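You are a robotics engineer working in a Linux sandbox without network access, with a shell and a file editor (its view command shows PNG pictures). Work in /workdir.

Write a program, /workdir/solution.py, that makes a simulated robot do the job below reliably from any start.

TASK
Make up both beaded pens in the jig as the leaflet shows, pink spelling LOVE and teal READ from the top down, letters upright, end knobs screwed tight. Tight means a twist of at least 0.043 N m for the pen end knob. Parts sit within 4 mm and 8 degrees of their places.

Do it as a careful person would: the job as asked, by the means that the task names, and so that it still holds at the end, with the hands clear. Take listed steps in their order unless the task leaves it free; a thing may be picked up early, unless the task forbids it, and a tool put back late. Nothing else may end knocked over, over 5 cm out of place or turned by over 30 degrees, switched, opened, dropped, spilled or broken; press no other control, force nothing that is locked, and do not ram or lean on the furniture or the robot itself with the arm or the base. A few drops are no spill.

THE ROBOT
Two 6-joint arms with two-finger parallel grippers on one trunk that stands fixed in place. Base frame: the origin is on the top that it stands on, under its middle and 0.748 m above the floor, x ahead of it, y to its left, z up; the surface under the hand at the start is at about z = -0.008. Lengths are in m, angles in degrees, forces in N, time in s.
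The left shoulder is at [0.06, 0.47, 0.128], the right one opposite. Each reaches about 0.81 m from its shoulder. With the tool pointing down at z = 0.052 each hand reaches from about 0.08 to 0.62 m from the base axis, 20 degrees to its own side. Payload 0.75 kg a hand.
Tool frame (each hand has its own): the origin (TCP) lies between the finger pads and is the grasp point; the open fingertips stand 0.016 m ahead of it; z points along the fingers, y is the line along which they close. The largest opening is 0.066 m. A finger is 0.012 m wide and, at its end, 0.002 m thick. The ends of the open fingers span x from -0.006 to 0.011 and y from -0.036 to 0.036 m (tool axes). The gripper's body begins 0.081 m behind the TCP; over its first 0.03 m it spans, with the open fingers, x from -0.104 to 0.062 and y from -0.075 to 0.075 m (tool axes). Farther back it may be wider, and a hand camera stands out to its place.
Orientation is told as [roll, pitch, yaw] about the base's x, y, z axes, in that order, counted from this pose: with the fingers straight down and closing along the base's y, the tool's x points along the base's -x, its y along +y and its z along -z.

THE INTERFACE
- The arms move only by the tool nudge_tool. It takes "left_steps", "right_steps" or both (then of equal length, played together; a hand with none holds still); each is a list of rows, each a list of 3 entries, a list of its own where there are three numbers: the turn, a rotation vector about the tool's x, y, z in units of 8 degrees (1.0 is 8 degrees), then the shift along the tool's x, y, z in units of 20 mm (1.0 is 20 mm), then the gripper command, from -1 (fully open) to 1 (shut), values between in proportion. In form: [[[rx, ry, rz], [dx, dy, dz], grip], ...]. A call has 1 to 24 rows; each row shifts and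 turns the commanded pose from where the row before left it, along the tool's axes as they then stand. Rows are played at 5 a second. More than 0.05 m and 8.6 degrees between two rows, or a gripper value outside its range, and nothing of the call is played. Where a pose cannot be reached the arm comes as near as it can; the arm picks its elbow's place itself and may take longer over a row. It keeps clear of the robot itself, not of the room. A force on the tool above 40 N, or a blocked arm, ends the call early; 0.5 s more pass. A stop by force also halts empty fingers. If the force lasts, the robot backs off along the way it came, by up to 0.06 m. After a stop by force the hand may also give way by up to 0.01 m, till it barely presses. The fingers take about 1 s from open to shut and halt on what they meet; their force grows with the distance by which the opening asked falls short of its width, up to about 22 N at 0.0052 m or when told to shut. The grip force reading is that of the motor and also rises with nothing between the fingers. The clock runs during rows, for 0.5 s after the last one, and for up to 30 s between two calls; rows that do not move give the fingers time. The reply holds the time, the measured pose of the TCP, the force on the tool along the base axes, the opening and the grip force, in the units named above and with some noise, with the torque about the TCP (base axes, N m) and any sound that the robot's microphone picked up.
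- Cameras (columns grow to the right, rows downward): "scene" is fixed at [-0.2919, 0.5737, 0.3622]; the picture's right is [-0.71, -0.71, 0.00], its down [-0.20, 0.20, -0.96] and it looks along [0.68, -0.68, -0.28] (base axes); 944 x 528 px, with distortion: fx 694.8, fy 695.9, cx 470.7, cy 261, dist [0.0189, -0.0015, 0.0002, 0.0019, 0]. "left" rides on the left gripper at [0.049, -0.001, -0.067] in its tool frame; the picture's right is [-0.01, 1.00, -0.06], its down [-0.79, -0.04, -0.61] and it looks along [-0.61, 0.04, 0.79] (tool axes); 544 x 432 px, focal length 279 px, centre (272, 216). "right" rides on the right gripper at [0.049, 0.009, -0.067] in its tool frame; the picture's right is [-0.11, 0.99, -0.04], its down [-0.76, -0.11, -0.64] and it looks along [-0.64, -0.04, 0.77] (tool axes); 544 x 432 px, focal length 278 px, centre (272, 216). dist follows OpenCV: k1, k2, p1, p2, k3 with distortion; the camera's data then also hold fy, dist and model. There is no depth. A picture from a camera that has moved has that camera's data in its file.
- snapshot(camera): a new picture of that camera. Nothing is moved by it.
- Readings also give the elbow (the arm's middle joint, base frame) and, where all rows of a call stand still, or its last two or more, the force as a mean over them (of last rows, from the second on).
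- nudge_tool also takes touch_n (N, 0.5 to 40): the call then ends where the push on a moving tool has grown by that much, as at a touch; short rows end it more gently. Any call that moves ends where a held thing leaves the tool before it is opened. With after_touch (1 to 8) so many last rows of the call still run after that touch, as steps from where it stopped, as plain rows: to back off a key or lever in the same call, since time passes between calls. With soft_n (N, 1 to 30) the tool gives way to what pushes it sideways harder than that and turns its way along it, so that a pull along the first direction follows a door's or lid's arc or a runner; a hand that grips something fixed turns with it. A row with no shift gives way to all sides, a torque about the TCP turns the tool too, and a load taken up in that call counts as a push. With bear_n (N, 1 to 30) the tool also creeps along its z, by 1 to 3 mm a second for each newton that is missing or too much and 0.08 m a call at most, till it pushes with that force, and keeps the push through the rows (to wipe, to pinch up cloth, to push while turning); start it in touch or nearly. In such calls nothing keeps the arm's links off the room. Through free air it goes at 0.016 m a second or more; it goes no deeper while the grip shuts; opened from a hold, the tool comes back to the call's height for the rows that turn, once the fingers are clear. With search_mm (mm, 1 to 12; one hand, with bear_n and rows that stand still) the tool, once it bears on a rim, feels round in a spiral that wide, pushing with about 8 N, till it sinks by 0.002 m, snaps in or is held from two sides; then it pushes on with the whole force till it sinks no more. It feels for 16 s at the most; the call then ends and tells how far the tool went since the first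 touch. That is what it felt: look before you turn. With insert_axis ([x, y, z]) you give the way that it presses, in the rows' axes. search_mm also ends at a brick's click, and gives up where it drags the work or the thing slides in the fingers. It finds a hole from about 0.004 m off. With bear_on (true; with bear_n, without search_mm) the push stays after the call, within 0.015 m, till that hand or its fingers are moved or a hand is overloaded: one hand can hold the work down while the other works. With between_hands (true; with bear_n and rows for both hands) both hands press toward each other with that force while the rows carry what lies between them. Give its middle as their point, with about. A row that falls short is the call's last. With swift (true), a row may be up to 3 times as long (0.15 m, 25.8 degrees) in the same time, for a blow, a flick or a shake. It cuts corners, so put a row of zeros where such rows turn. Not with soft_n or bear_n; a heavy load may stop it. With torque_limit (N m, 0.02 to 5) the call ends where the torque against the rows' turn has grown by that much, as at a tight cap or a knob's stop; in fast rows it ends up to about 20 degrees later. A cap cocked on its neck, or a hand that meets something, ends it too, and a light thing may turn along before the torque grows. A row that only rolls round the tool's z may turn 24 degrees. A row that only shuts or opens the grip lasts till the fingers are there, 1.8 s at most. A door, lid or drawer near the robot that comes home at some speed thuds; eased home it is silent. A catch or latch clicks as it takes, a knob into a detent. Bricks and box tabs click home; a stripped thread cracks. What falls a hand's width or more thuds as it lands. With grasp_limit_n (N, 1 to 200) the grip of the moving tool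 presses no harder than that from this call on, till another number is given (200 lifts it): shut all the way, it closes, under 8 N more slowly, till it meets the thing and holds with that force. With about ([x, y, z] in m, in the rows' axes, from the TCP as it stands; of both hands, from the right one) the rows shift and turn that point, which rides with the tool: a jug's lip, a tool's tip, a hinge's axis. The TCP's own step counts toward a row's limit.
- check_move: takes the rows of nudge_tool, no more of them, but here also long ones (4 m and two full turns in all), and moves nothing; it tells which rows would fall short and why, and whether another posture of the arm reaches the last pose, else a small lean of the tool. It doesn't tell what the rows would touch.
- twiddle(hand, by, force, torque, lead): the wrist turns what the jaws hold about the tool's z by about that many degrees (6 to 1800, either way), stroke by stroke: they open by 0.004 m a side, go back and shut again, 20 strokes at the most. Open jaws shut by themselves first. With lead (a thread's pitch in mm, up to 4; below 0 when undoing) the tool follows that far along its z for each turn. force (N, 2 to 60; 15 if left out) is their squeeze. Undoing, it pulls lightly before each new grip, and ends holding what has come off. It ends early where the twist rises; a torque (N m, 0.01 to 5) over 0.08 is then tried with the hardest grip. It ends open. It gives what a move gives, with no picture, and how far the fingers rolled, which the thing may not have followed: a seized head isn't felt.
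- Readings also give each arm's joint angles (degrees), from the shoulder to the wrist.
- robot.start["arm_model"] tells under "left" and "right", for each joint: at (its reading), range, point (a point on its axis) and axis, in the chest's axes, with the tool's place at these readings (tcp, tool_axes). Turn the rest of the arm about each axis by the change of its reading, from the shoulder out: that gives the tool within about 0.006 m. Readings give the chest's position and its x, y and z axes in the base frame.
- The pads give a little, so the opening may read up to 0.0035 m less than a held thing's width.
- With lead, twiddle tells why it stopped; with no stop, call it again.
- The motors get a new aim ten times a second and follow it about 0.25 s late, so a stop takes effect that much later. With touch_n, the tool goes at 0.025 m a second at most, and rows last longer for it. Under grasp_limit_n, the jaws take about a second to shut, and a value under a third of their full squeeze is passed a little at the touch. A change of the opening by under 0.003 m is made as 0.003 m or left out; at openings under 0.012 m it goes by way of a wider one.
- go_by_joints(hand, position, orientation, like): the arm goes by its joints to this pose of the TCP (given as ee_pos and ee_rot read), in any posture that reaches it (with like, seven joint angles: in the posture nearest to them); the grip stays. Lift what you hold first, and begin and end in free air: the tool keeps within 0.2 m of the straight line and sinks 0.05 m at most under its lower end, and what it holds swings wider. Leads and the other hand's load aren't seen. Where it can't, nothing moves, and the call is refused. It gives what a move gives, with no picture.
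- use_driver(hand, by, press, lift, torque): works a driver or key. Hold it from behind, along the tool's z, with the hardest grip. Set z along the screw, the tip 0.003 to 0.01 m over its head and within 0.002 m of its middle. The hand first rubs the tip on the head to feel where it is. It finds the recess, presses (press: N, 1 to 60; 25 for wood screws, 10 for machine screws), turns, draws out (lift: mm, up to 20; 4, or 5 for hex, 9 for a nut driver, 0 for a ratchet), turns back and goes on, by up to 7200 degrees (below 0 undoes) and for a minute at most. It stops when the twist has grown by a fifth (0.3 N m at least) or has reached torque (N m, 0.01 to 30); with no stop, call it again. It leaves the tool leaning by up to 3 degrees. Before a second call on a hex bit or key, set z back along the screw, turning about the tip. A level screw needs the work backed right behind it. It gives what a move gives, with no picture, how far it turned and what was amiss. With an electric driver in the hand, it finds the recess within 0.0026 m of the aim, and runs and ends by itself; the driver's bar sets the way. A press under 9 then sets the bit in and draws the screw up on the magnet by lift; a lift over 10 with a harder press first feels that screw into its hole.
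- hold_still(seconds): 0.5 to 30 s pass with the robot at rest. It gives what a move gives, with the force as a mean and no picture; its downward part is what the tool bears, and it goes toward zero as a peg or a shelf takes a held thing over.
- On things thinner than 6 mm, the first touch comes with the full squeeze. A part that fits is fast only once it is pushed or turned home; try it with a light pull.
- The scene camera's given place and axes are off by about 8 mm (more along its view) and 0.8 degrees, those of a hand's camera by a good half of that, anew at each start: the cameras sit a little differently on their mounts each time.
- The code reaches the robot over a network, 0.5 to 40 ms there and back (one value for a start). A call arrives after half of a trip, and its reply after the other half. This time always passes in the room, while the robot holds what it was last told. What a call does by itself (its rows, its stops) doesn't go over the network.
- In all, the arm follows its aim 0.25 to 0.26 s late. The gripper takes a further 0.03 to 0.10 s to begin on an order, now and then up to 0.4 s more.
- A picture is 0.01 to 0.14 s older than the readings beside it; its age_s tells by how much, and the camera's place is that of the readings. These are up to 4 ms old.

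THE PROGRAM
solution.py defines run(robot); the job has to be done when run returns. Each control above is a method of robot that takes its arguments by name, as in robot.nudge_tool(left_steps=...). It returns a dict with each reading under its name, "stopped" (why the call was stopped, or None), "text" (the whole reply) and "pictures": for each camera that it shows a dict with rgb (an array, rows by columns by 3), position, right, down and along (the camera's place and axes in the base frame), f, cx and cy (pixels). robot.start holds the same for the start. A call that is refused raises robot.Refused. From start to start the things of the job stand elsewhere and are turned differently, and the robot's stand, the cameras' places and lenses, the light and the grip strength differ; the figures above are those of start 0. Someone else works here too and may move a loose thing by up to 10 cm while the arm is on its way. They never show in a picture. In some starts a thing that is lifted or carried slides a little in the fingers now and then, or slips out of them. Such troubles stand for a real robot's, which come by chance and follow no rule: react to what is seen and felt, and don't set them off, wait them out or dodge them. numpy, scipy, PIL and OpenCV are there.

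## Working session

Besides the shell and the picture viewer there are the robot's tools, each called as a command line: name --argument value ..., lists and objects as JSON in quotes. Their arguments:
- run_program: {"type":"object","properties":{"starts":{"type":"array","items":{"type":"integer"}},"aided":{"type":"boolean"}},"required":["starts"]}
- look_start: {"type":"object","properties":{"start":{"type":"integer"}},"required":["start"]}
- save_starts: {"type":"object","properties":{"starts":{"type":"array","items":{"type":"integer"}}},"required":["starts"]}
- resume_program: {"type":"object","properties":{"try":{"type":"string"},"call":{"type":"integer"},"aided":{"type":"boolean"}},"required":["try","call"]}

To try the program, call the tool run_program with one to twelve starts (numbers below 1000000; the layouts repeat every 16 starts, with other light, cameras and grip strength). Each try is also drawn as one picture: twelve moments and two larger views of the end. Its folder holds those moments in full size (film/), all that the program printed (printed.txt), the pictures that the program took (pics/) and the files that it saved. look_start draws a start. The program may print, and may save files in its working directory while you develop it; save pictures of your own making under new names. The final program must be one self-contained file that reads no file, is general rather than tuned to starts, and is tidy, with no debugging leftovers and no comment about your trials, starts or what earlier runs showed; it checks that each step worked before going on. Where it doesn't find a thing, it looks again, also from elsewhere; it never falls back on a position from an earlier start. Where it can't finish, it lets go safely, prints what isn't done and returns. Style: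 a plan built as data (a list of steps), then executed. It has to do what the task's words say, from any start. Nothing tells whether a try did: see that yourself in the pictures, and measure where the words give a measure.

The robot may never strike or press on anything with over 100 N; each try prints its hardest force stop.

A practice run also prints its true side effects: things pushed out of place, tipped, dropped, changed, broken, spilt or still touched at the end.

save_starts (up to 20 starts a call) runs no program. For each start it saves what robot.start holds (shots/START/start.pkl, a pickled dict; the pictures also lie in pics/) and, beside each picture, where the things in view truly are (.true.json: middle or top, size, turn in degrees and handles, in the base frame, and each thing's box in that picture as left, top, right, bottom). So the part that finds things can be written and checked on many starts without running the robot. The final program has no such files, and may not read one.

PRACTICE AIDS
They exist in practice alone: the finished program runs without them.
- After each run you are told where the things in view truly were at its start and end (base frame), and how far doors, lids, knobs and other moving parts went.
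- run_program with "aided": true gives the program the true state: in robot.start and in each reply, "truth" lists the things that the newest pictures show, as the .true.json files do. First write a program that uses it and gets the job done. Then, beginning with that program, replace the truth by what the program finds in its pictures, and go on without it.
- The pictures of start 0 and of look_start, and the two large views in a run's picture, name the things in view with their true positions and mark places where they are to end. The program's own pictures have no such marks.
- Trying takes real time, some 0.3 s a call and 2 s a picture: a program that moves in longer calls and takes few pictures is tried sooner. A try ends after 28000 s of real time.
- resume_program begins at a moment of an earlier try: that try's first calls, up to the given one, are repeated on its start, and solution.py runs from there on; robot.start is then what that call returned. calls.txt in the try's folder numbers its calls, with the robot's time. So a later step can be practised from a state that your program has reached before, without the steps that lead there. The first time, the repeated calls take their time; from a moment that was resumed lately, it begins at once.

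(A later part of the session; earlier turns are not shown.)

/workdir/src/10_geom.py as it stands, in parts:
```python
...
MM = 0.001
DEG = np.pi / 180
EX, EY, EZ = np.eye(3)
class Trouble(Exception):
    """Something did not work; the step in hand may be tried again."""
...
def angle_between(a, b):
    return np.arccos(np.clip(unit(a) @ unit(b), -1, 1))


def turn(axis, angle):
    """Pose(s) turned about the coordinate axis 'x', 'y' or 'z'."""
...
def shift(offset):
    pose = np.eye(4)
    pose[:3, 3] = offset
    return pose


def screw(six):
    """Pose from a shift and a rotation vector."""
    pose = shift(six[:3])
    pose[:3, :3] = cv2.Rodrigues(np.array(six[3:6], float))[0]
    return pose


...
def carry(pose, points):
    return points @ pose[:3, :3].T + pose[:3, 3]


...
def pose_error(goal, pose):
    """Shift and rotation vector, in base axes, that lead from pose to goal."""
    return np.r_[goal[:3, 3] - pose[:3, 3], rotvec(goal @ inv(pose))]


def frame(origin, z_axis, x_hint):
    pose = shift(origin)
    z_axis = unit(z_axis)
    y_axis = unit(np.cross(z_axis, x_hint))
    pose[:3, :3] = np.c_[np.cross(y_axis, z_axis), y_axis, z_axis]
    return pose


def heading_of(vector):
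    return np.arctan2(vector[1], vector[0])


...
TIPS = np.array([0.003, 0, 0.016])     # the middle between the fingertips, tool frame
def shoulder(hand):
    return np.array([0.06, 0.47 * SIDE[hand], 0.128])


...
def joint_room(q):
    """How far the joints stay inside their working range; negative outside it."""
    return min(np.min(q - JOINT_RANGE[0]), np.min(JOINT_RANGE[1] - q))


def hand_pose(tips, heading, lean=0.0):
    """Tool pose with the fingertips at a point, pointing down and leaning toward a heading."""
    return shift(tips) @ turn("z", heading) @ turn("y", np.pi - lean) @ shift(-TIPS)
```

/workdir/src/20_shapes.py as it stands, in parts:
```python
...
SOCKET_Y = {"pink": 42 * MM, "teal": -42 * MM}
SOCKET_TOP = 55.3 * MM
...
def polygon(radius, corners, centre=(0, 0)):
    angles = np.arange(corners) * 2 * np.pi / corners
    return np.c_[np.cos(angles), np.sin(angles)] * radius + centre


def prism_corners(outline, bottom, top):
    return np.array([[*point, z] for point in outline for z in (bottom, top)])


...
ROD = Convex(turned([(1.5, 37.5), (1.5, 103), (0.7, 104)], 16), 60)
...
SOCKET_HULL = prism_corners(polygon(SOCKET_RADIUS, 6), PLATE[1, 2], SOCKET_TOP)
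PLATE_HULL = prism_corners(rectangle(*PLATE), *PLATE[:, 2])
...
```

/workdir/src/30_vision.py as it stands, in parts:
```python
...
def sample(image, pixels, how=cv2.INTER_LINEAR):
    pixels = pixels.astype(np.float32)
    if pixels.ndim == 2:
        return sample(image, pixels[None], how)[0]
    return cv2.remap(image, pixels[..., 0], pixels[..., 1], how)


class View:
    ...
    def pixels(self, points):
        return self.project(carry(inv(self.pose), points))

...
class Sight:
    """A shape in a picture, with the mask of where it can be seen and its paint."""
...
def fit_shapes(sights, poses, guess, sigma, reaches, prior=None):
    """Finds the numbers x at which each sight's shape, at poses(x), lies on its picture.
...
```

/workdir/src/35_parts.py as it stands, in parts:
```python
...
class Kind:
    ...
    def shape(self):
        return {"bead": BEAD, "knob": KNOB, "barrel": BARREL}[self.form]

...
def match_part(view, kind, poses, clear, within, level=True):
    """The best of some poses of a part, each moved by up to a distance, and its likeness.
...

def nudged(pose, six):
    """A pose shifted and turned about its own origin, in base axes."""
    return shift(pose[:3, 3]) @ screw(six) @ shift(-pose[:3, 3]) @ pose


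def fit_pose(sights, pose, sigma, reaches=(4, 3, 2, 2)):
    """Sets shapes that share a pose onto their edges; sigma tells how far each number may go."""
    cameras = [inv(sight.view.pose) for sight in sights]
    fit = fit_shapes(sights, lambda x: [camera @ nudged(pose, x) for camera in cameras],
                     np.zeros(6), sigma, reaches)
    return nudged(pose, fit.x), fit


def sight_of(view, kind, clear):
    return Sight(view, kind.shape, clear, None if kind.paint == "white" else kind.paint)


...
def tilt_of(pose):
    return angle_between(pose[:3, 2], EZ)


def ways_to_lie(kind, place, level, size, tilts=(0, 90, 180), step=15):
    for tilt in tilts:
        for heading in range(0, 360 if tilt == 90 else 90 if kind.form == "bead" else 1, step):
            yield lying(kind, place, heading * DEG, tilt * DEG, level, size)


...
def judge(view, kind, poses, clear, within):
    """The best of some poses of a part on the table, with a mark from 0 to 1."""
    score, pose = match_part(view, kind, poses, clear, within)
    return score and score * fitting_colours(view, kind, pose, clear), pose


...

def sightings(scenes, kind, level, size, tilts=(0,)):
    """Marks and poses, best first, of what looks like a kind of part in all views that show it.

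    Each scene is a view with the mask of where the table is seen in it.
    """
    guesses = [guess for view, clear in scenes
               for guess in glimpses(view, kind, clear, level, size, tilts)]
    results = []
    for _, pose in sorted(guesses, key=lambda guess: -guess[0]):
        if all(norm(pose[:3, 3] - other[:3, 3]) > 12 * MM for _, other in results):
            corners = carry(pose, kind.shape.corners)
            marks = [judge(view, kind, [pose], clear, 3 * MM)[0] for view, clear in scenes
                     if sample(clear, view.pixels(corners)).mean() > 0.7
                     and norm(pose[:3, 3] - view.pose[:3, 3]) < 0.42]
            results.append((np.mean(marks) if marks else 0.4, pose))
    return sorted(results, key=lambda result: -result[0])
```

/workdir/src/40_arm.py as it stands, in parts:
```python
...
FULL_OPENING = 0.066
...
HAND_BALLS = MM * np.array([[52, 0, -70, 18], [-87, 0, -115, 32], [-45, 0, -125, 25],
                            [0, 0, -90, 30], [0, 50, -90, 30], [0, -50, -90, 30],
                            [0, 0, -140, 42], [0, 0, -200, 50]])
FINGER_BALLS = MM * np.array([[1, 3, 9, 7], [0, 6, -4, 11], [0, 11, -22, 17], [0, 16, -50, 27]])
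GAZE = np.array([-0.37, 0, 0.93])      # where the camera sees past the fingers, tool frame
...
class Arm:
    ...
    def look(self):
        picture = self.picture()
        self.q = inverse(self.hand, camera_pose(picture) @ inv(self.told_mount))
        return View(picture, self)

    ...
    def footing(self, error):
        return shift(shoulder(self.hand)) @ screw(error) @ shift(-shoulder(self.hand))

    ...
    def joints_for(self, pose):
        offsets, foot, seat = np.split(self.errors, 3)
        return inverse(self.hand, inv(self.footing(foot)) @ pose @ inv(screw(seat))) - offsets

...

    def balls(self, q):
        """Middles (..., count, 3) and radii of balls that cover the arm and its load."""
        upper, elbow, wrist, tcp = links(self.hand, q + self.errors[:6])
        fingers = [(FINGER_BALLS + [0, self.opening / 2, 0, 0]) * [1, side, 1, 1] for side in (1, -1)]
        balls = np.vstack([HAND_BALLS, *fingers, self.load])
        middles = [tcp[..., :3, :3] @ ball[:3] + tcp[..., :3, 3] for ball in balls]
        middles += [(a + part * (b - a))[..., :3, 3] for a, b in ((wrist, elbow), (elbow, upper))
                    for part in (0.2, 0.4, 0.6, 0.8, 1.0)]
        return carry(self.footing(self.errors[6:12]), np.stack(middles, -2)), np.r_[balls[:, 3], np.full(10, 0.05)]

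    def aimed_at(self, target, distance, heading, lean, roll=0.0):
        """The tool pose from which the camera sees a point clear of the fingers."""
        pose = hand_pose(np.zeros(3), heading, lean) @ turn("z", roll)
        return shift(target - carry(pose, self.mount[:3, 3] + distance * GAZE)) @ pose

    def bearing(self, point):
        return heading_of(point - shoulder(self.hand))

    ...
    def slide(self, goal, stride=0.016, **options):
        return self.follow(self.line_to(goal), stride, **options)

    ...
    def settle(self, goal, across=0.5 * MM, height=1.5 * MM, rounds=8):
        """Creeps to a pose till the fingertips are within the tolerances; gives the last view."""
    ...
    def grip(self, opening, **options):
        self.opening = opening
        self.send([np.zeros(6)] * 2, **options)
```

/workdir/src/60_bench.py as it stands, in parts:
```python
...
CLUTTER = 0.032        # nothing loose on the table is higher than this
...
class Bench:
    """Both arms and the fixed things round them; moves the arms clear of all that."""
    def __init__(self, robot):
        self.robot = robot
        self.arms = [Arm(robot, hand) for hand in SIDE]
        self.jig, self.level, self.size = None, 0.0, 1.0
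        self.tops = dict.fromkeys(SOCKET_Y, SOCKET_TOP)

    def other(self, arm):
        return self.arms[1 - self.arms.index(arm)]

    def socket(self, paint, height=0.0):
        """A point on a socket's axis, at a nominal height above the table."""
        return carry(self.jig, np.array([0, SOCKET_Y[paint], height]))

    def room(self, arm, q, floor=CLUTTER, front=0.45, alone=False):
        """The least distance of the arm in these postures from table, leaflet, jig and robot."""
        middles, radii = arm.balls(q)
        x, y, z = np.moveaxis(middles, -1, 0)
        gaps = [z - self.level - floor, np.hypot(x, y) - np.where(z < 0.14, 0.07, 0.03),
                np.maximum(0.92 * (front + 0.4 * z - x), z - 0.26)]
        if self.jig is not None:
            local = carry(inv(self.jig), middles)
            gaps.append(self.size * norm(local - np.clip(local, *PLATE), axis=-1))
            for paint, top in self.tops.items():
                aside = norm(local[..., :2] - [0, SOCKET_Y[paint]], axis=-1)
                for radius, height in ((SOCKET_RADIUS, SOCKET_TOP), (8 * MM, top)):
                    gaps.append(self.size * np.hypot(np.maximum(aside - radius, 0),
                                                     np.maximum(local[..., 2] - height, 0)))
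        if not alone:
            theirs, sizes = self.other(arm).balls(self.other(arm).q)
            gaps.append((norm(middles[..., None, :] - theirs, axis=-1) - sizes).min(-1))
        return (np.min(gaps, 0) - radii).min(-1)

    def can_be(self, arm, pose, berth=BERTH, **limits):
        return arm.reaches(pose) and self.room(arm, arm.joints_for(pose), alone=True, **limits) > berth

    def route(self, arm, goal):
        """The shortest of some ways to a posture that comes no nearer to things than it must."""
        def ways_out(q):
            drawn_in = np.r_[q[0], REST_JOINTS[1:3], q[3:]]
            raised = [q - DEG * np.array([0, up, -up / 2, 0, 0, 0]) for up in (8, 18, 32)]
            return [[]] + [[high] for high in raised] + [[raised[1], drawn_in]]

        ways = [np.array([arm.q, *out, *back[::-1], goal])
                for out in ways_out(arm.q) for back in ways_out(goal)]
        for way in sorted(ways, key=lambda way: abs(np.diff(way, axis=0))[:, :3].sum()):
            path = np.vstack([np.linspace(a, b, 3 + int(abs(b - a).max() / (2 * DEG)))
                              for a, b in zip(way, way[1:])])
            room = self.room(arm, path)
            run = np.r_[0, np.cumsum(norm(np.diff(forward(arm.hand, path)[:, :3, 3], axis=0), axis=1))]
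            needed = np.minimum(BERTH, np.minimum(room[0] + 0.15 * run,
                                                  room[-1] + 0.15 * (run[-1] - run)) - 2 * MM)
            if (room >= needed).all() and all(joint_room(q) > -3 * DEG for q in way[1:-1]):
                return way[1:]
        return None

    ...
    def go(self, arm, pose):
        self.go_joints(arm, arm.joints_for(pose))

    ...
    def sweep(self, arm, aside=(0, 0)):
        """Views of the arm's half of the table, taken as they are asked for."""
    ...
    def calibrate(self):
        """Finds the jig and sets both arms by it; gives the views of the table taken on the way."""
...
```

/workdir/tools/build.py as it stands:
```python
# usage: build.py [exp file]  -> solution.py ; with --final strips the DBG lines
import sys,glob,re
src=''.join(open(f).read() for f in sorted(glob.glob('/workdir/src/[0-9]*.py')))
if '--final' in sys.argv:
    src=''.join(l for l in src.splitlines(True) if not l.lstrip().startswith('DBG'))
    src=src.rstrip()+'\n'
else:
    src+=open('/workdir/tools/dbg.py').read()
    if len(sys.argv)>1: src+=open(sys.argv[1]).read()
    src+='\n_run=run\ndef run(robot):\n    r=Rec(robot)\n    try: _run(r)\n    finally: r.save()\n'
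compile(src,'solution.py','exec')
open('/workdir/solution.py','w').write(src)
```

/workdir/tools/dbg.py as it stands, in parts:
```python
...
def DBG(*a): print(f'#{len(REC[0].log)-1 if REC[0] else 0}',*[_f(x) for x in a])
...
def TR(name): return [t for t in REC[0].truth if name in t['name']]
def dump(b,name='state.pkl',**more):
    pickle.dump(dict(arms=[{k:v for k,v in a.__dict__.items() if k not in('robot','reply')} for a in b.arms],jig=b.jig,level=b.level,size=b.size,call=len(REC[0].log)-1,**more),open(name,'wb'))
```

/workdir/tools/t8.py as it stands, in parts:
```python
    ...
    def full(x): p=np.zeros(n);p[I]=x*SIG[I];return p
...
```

```bash
cd /workdir && python - <<'E'
s=open('src/35_parts.py').read()
a=s.index('def nudged');b=s.index('def sight_of')
s=s[:a]+'''def fit_pose(sights, pose, sigma, axes=np.eye(4), reaches=(4, 3, 2, 2), prior=None):
    """Sets shapes that share a pose onto their edges, starting from that pose.

    sigma tells how far it may shift (mm) from prior along these axes and turn (degrees).
    """
    cameras = [inv(sight.view.pose) for sight in sights]
    pivot = frame(pose[:3, 3], axes[:3, 2], axes[:3, 0])
    rest = inv(pivot) @ pose
    offset = np.zeros(3) if prior is None else carry(inv(pivot), prior[:3, 3])
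    fit = fit_shapes(sights, lambda x: [camera @ pivot @ screw(x) @ rest for camera in cameras],
                     np.zeros(6), np.repeat([MM, DEG], 3) * sigma, reaches, np.r_[offset, 0, 0, 0])
    return pivot @ screw(fit.x) @ rest, fit


'''+s[b:]
open('src/35_parts.py','w').write(s)
s=open('src/40_arm.py').read()
s=s.replace("def balls(self, q):","def balls(self, q, opening=None):")
s=s.replace('''        fingers = [(FINGER_BALLS + [0, self.opening / 2, 0, 0]) * [1, side, 1, 1] for side in (1, -1)]
        balls = np.vstack([HAND_BALLS, *fingers, self.load])
        middles = [tcp[..., :3, :3] @ ball[:3] + tcp[..., :3, 3] for ball in balls]
        middles += [(a + part * (b - a))[..., :3, 3] for a, b in ((wrist, elbow), (elbow, upper))
                    for part in (0.2, 0.4, 0.6, 0.8, 1.0)]
        return carry(self.footing(self.errors[6:12]), np.stack(middles, -2)), np.r_[balls[:, 3], np.full(10, 0.05)]
''','''        finger = FINGER_BALLS + [0, (opening or max(self.opening, self.width)) / 2, 0, 0]
        balls = np.vstack([HAND_BALLS, finger, finger * [1, -1, 1, 1], self.load])
        parts = np.linspace(0.2, 1, 5)
        middles = [tcp[..., :3, :3] @ balls[:, :3].T + tcp[..., :3, 3:]]
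        middles += [a[..., :3, 3:] * (1 - parts) + b[..., :3, 3:] * parts
                    for a, b in ((wrist, elbow), (elbow, upper))]
        middles = np.swapaxes(np.concatenate(middles, -1), -1, -2)
        return carry(self.footing(self.errors[6:12]), middles), np.r_[balls[:, 3], [0.05] * 10]
''')
open('src/40_arm.py','w').write(s)
s=open('src/60_bench.py').read()
s=s.replace("def room(self, arm, q, floor=CLUTTER, front=0.45, alone=False):","def room(self, arm, q, floor=CLUTTER, things=None, opening=None):")
s=s.replace("arm.balls(q)\n","arm.balls(q, opening)\n").replace("(front + 0.4","(self.front + 0.4")
s=s.replace('''        if not alone:
            theirs, sizes = self.other(arm).balls(self.other(arm).q)
            gaps.append((norm(middles[..., None, :] - theirs, axis=-1) - sizes).min(-1))
''','''        if things is not None and len(things[1]):
            gaps.append((norm(middles[..., None, :] - things[0], axis=-1) - things[1]).min(-1))
''')
s=s.replace("alone=True, **limits)","**limits)").replace("room = self.room(arm, path)","room = self.room(arm, path, things=self.other(arm).balls(self.other(arm).q))")
s=s.replace("        self.tops = ","        self.front = FRONT\n        self.tops = ")
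s=s.replace("BERTH = ","FRONT = 0.46           # the leaflets stand beyond this, or beyond a part that lies there\nBERTH = ",1)
open('src/60_bench.py','w').write(s)
E
cat > src/65_table.py <<'E'
# ---------------------------------------------------------------- the loose parts

@dataclass(eq=False)
class Part:
    kind: Kind
    pose: np.ndarray
    mark: float

    @property
    def place(self):
        return self.pose[:3, 3]

    def balls(self, pose=None):
        """Middles and radii of balls that cover the part."""
        pen = [(z, 7 if abs(z) < 40 else 3) for z in range(-48, 105, 10)]
        heights, radii = MM * np.array(pen if self.kind.form == "barrel" else [(0, 10.5)]).T
        return carry(self.pose if pose is None else pose, np.outer(heights, EZ)), radii

    def gap(self, point):
        middles, radii = self.balls()
        return (norm(middles[:, :2] - point[:2], axis=1) - radii).min()


class Table:
    """Keeps track of the parts that are still to be used."""

    def __init__(self, bench, kinds):
        self.bench, self.kinds, self.parts = bench, list(kinds), []

    def scene(self, view):
        """A view with the mask of where the jig and its pens leave the table in sight."""
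        jig, tops = self.bench.jig, self.bench.tops
        hulls = [carry(jig, PLATE_HULL)]
        for paint, y in SOCKET_Y.items():
            pen = prism_corners(polygon(14 * MM, 6), SOCKET_TOP, tops[paint])
            hulls += [carry(jig @ shift(y * EY), hull) for hull in (SOCKET_HULL, pen)]
        return view, view.clear(hulls)

    def survey(self, views, tilts=(0,)):
        """Lists what looks like the parts; the surest kinds claim their places first."""
        scenes = [self.scene(view) for view in views]
        self.parts, doubtful = [], []
        for kind in sorted(dict.fromkeys(self.kinds), key=lambda k: (k.paint == "white", k.form == "knob")):
            wanted = self.kinds.count(kind)
            for mark, pose in sightings(scenes, kind, self.bench.level, self.bench.size, tilts):
                if mark > 0.35 and all(part.gap(pose[:3, 3]) > 3 * MM for part in self.parts):
                    part = Part(kind, pose, mark)
                    if kind.form == "barrel":
                        self.measure(part, scenes)
                    (self.parts if wanted > 0 else doubtful).append(part)
                    wanted -= 1
        self.parts += doubtful

    def measure(self, part, scenes):
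        """Sets a part's pose by its edges in some views; gives the share of them that is found."""
        sights = [sight_of(view, part.kind, clear) for view, clear in scenes]
        if part.kind.form != "barrel":
            sigma = [4, 4, 0.5, 0.1, 0.1, 10 if part.kind.form == "bead" or on_side(part.pose) else 0.1]
            part.pose, fit = fit_pose(sights, part.pose, sigma, reaches=(5, 4, 3, 3, 2, 2))
            return fit.share()
        part.pose, fit = fit_pose(sights, part.pose, [5, 5, 5, 1, 6, 0.1], part.pose, (8, 6, 4, 3, 2, 2))
        rods = [Sight(view, ROD, clear) for view, clear in scenes]
        part.pose = max((part.pose, part.pose @ turn("y", np.pi)),
                        key=lambda pose: fit_pose(rods, pose, [0.5] * 6)[1].share())
        return fit.share()

    def things(self, but=None):
        balls = [part.balls() for part in self.parts if part is not but]
        return [np.concatenate(column) for column in zip(*balls)] if balls else None

    def look_at(self, place, count=2):
        """Scenes of a place from different sides, taken by the nearer arm that can."""
        bench = self.bench
        for arm in sorted(bench.arms, key=lambda arm: norm(place - shoulder(arm.hand))):
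            poses = [arm.aimed_at(place, distance, heading, lean * DEG)
                     for distance in (0.17, 0.21) for lean in (20, 35, 5)
                     for heading in arm.bearing(place) + DEG * np.array([0, -35, 35, -70, 70])]
            poses = [pose for pose in poses if bench.can_be(arm, pose)]
            if len(poses) < count:
                continue
            rays = [pose[:3, :3] @ GAZE for pose in poses]
            second = np.argmax([min(angle_between(rays[0], ray), 20 * DEG) for ray in rays])
            arm.opening, scenes = FULL_OPENING, []
            for pose in (poses[0], poses[second])[:count]:
                bench.go(arm, pose)
                scenes.append(self.scene(arm.look()))
            return scenes
        return []

    def confirm(self, kind, place):
        """The part of a kind that close views show at or near a place, or None."""
        level, size = self.bench.level, self.bench.size
        scenes = self.look_at(place)
        found = sightings(scenes, kind, level, size, (0, 90))
        for mark, pose in sorted(found, key=lambda found: norm(found[1][:3, 3] - place)):
            part = Part(kind, pose, mark)
            if mark < 0.5 or self.measure(part, scenes) < 0.45:
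                continue
            part.mark = np.mean([judge(view, kind, [part.pose], clear, MM)[0]
                                 for view, clear in showing(scenes, kind, part.pose)] or [0])
            rivals = [judge(scenes[0][0], rival, list(ways_to_lie(rival, part.place, level, size, (0, 90), 30)),
                            scenes[0][1], 3 * MM)[0]
                      for rival in set(self.kinds) if kind.form == "knob" and rival.paint in ("yellow", "orange")]
            DBG("confirm", kind, part.place, mark, part.mark, rivals)
            if part.mark > 0.62 and max(rivals, default=0) < 0.65:
                return part
        return None

    def find(self, kind):
        """Looks where a part was last seen, and if need be over the whole table."""
        for aside in (None, (0, 0), (0.04, 0.07), (-0.04, -0.08)):
            if aside:
                self.survey([view for arm in self.bench.arms for view in self.bench.sweep(arm, aside)], (0, 90))
            for guess in sorted((part for part in self.parts if part.kind == kind),
                                key=lambda part: 3 * max(part.place[0] - 0.5, 0) - part.mark)[:5]:
                part = self.confirm(kind, guess.place)
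                self.parts.remove(guess)
                if part:
                    self.parts = [other for other in self.parts if other.gap(part.place) > 0] + [part]
                    return part
        raise Trouble(f"the {kind} was not found")


E
python - <<'E'
s=open('/workdir/src/35_parts.py').read()
s=s.replace('''            corners = carry(pose, kind.shape.corners)
            marks = [judge(view, kind, [pose], clear, 3 * MM)[0] for view, clear in scenes
                     if sample(clear, view.pixels(corners)).mean() > 0.7
                     and norm(pose[:3, 3] - view.pose[:3, 3]) < 0.42]
''','''            marks = [judge(view, kind, [pose], clear, 3 * MM)[0]
                     for view, clear in showing(scenes, kind, pose)]
''')
s=s.replace('''def sightings(''','''def showing(scenes, kind, pose):
    """The scenes that have a good view of a part at this pose."""
    return [(view, clear) for view, clear in scenes
            if sample(clear, view.pixels(carry(pose, kind.shape.corners))).mean() > 0.7
            and norm(pose[:3, 3] - view.pose[:3, 3]) < 0.42]


def sightings(''')
s=s.replace('''def ways_to_lie(''','''def on_side(pose):
    return 45 * DEG < tilt_of(pose) < 135 * DEG


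def ways_to_lie(''')
open('/workdir/src/35_parts.py','w').write(s)
E
cat > src/70_hands.py <<'E'
# ---------------------------------------------------------------- taking and holding

GAP = 0.028            # the opening with which a part is taken and left
LEANS = {"bead": (25, 35, 15, 42, 5, -15, -30), "knob": (0, 20, 40, -15, -30),
         "barrel": (35, -30, 42, -36, 25, -20, 0)}


def grasps(part):
    """Tool poses that pinch a resting part, each with a rank: lower is better."""
    form, point = part.kind.form, part.place + 1.0 * MM * EZ
    along = heading_of(part.pose[:, 2 if on_side(part.pose) else 0])
    step = 90 if form == "bead" else 180 if on_side(part.pose) else 30
    if form == "barrel":
        point = carry(part.pose, 7 * MM * EZ) - 1.0 * MM * EZ
    elif form == "knob":
        point = part.place - 1.5 * MM * EZ
    for heading in along + DEG * np.arange(0, 360, step):
        for rank, lean in enumerate(LEANS[form]):
            on_axis = shift(TIPS[0] * EX * (form == "knob" and lean == 0))
            yield hand_pose(point, heading, lean * DEG) @ on_axis, rank


@dataclass
class Hold:
    """A part in a hand (or to be taken by it), with the pose at which it is to be left."""
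    arm: Arm
    part: Part
    in_hand: np.ndarray
    goal: np.ndarray

    @property
    def pose(self):
        return self.arm.pose @ self.in_hand

    def tool_for(self, pose, rise=0.0):
        return shift(rise * EZ) @ pose @ inv(self.in_hand)


class Hands:
    """Chooses an arm and a grasp for a part, takes it and keeps an eye on it."""

    def __init__(self, bench, table):
        self.bench, self.table = bench, table

    def strain(self, arm, poses, things):
        """How awkward these tool poses are for an arm; infinite where one can't be taken."""
        postures = []
        for pose in poses:
            postures.append(arm.joints_for(pose))
            if joint_room(postures[-1]) < 1 * DEG:
                return np.inf
        room = self.bench.room(arm, np.array(postures), -3 * MM, things, GAP).min()
        if room < 2 * MM:
            return np.inf
        return (8 * MM / room + 20 * DEG / min(map(joint_room, postures))
                + abs(postures[0][3]) + 0.3 * abs(postures[0][5]))

    def choose(self, part, goals, rise):
        """The easiest hold that brings a part to one of some poses, coming from above; or None."""
        things, best = self.table.things(but=part), (np.inf, None)
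        for arm, (tool, rank) in itertools.product(self.bench.arms, grasps(part)):
            cost = 0.4 * rank + self.strain(arm, [tool, tool @ shift(-0.05 * EZ), shift(0.07 * EZ) @ tool], things)
            if cost > best[0]:
                continue
            for goal in goals:
                hold = Hold(arm, part, inv(tool) @ part.pose, goal)
                total = cost + self.strain(arm, [hold.tool_for(goal, rise), hold.tool_for(goal)], things)
                if total < best[0]:
                    best = (total, hold)
        DBG("choose", part.kind, best[0])
        return best[1]

    def take(self, hold):
        """Closes in on a part, looking as it goes, and lifts it."""
        arm, part = hold.arm, hold.part
        arm.opening = 0.05
        self.bench.go(arm, hold.tool_for(part.pose) @ shift(-0.05 * EZ))
        arm.opening, scenes = GAP, []
        for back in (0.022, 0):
            scenes.append(self.table.scene(arm.look()))
            mark, pose = judge(scenes[-1][0], part.kind, [part.pose], scenes[-1][1], 8 * MM)
            if mark < 0.55:
                raise Trouble(f"the {part.kind} is no longer where it was")
            part.pose = pose
            share = self.table.measure(part, scenes)
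            DBG("close in", mark, share, part.place)
            tool = hold.tool_for(part.pose) @ shift(-back * EZ)
            arm.slide(tool @ shift(-3 * MM * EZ))
            arm.settle(tool, *((1.5 * MM, 3 * MM) if back else (0.8 * MM, 1 * MM)))
        arm.grip(0)
        hold.in_hand = inv(arm.pose) @ part.pose
        hold.in_hand[1, 3] = 0
        self.table.parts.remove(part)
        arm.load = np.c_[part.balls(hold.in_hand)]
        arm.slide(shift(0.07 * EZ) @ arm.pose)
        self.watch(hold)

    def watch(self, hold, view=None):
        """Measures how the part sits in the fingers now; gives how far it has slid."""
        view = view or hold.arm.look()
        kind, clear, before = hold.part.kind, view.clear(), hold.pose
        mark, pose = match_part(view, kind, [before], clear, 6 * MM, level=False)
        pose, fit = fit_pose([sight_of(view, kind, clear)], pose, [1, 0.5, 1, 3, 5, 5], hold.arm.pose, prior=before)
        hold.in_hand = inv(hold.arm.pose) @ pose
        DBG("watch", hold.arm.width, mark, fit.share(), hold.in_hand[:3, 3] / MM, hold.arm.pose[:3, :3].T @ (pose - before)[:3, 3] / MM, fit.x[3:] / DEG)
        return norm(pose[:3, 3] - before[:3, 3])


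E
cat >> tools/dbg.py <<'E'
LET=dict(red='L',orange='O',purple='V',white='E',blue='R',yellow='A',green='D')
KINDS=[Kind('barrel','pink'),Kind('barrel','teal')]+[Kind('bead',c,l) for c,l in LET.items()]+[Kind('bead','white','E')]+[Kind('knob','gold')]*2
def TT(name):
    for t in TR(name): DBG('TRUE',t['name'],np.array(t['centre']),t['yaw'],t['tilt'],t['foot_top_z'])
def observe(b,a,p,d=.14):
    o=b.other(a);o.opening=FULL_OPENING
    for dist in (d,d+.05,d+.12):
      for lean in (60,50,40):
        for dh in (0,-30,30):
            g=o.aimed_at(p,dist,o.bearing(p)+dh*DEG,lean*DEG)
            if b.can_be(o,g,.03,things=a.balls(a.q)): b.go(o,g);return o.look()
E
cat > exp/e4.py <<'E'
def run(robot):
    b=Bench(robot);tb=Table(b,KINDS);tb.survey(b.calibrate());H=Hands(b,tb)
    for paint in SOCKET_Y:
        part=tb.find(Kind('barrel',paint))
        goals=[b.jig@shift([0,SOCKET_Y[paint],.0645])@turn('z',k*60*DEG) for k in range(6)]
        h=H.choose(part,goals,.05);a=h.arm
        DBG(a.hand,a.joints_for(h.tool_for(part.pose))/DEG,a.joints_for(h.tool_for(h.goal))/DEG)
        H.take(h);TT(paint)
        b.go(a,h.tool_for(h.goal,.06));H.watch(h);TT(paint)
        observe(b,a,b.socket(paint,.07));o=b.other(a)
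        for rise in (.045,.028,.02,.012,.004,0):
            g=h.tool_for(h.goal,rise);a.slide(g,.008)
            if rise>.025: a.settle(g,1*MM)
            o.look();a.look();DBG(rise,pose_error(g,a.pose)[:3]/MM,a.force,a.width);TT(paint)
        a.grip(GAP);o.look();TT(paint);a.slide(a.pose@shift(-.04*EZ));a.look();TT(paint)
        b.tops[paint]=.17
    dump(b,parts=[(p.kind.__dict__,p.pose,p.mark) for p in tb.parts])
E
python tools/build.py exp/e4.py
```

```text
(no output)
```

run_program --starts '[3]' --aided true

```text
start 3: the program crashed; ended at 217 s after 162 calls; force stops 0; side effects: none; picture: runs/012_start3/film.png
truly, at the start (base frame, m): pink pen barrel middle [0.251, 0.244, 0.012], turned 82.0 degrees; white letter bead middle [0.322, -0.133, 0.001], turned -158.0 degrees; purple letter bead middle [0.361, 0.133, 0.001], turned -132.0 degrees; orange letter bead middle [0.422, -0.179, 0.001], turned 169.0 degrees; red letter bead middle [0.446, -0.059, 0.001], turned 126.0 degrees; teal pen barrel middle [0.296, 0.222, 0.012], turned 67.0 degrees; green letter bead middle [0.37, -0.159, 0.001], turned 126.0 degrees; yellow letter bead middle [0.522, -0.216, 0.001], turned 26.0 degrees; white letter bead middle [0.4, -0.079, 0.001], turned 18.0 degrees; blue letter bead middle [0.305, 0.123, 0.001], turned -104.0 degrees; pen end knob middle [0.407, 0.107, 0.002], turned -91.0 degrees; pen end knob middle [0.068, 0.193, 0.002], turned -32.0 degrees; pen rest middle [0.284, 0.253, 0.001], turned -110.0 degrees; leaflet middle [0.594, 0.099, 0.126], turned -84.0 degrees; flower type block middle [0.256, 0.438, 0.005], turned -100.0 degrees; letter b type block middle [0.312, 0.47, 0.005], turned -101.0 degrees
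truly, at the end (base frame, m): pink pen barrel middle [0.397, 0.03, 0.007], turned 42.0 degrees; white letter bead middle [0.322, -0.133, 0.001], turned -158.0 degrees; purple letter bead middle [0.361, 0.133, 0.001], turned -132.0 degrees; orange letter bead middle [0.422, -0.179, 0.001], turned 169.0 degrees; red letter bead middle [0.446, -0.059, 0.001], turned 126.0 degrees; teal pen barrel middle [0.296, 0.223, 0.012], turned 82.0 degrees; green letter bead middle [0.37, -0.159, 0.001], turned 126.0 degrees; yellow letter bead middle [0.522, -0.216, 0.001], turned 26.0 degrees; white letter bead middle [0.4, -0.079, 0.001], turned 18.0 degrees; blue letter bead middle [0.305, 0.123, 0.001], turned -104.0 degrees; pen end knob middle [0.43, 0.115, 0.002], turned -103.0 degrees; pen end knob middle [0.068, 0.193, 0.002], turned -32.0 degrees; pen rest middle [0.284, 0.254, 0.001], turned -110.0 degrees; flower type block middle [0.256, 0.438, 0.005], turned -100.0 degrees; letter b type block middle [0.312, 0.47, 0.005], turned -101.0 degrees; letter i type block middle [0.187, 0.446, 0.006], turned -94.0 degrees
#86 calib (13 12) 0.815 [0.349 0.006 -0.005 0.099 1.] [2.833 3.211 1.094 5.324 0.591]
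#90 confirm pink barrel [0.269 0.268 0.013] 0.734 0.732 ()
#90 choose pink barrel 5.304
#90 left [62.547 14.297 119.922 -25.508 69.638 -37.362] [75.564 49.226 61.796 -54.956 99.297 119.456]
#92 close in 0.852 0.918 [0.269 0.267 0.013]
#97 close in 0.864 0.907 [0.269 0.267 0.013]
#110 watch 0.012 0.844 0.877 [9.524 -0.043 18.267] [0.527 -0.043 -0.446] [2.388 -1.748 0.751]
#110 TRUE pink pen barrel [0.251 0.246 0.08] 153. 90 (0.074 0.086)
#113 watch 0.012 0.711 0.84 [9.417 0.03 18.239] [-0.107 0.073 -0.028] [5.149 0.182 3.227]
#113 TRUE pink pen barrel [0.332 0.046 0.141] 37. 2 (0.064 0.219)
#114 STOP nudge_tool stopped in row 5 (left hand): the arm was blocked; the commanded pose is now the measured one
#131 0.045 [-0.58 0.059 -0.722] [-0.9 1.4 0.3] 0.012
#131 TRUE pink pen barrel [0.338 0.048 0.131] 53. 13 (0.054 0.208)
#141 0.028 [0.176 0.719 0.153] [0.7 2. -0.3] 0.011
#141 TRUE pink pen barrel [0.336 0.046 0.113] 79. 21 (0.037 0.188)
#144 0.02 [-0.307 -2.157 -0.751] [0.9 -0.3 0.9] 0.011
#144 TRUE pink pen barrel [0.336 0.049 0.105] 79. 22 (0.03 0.181)
#147 0.012 [-3.378 -1.432 -1.93] [0.2 6.6 2.3] 0.011
#147 TRUE pink pen barrel [0.339 0.048 0.099] 78. 22 (0.024 0.174)
#150 0.004 [-5.363 -3.488 -1.314] [3.1 1.1 4.] 0.011
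#150 TRUE pink pen barrel [0.341 0.05 0.09] 78. 24 (0.016 0.164)
#153 0 [-4.96 -0.504 -0.761] [0.9 6.3 3.6] 0.011
#153 TRUE pink pen barrel [0.339 0.046 0.085] 79. 32 (0.015 0.156)
#155 TRUE pink pen barrel [0.397 0.03 0.007] 42. 83 (-0.009 0.022)
#157 TRUE pink pen barrel [0.397 0.03 0.007] 42. 83 (-0.009 0.022)
#162 confirm teal barrel [0.314 0.245 0.012] 0.814 0.803 ()
#162 choose teal barrel inf
Traceback (most recent call last):
  File "solution.py", line 1432, in run
    try: _run(r)
         ~~~~^^^
  File "solution.py", line 1416, in run
    h=H.choose(part,goals,.05);a=h.arm
                                 ^^^^^
AttributeError: 'NoneType' object has no attribute 'arm'
```

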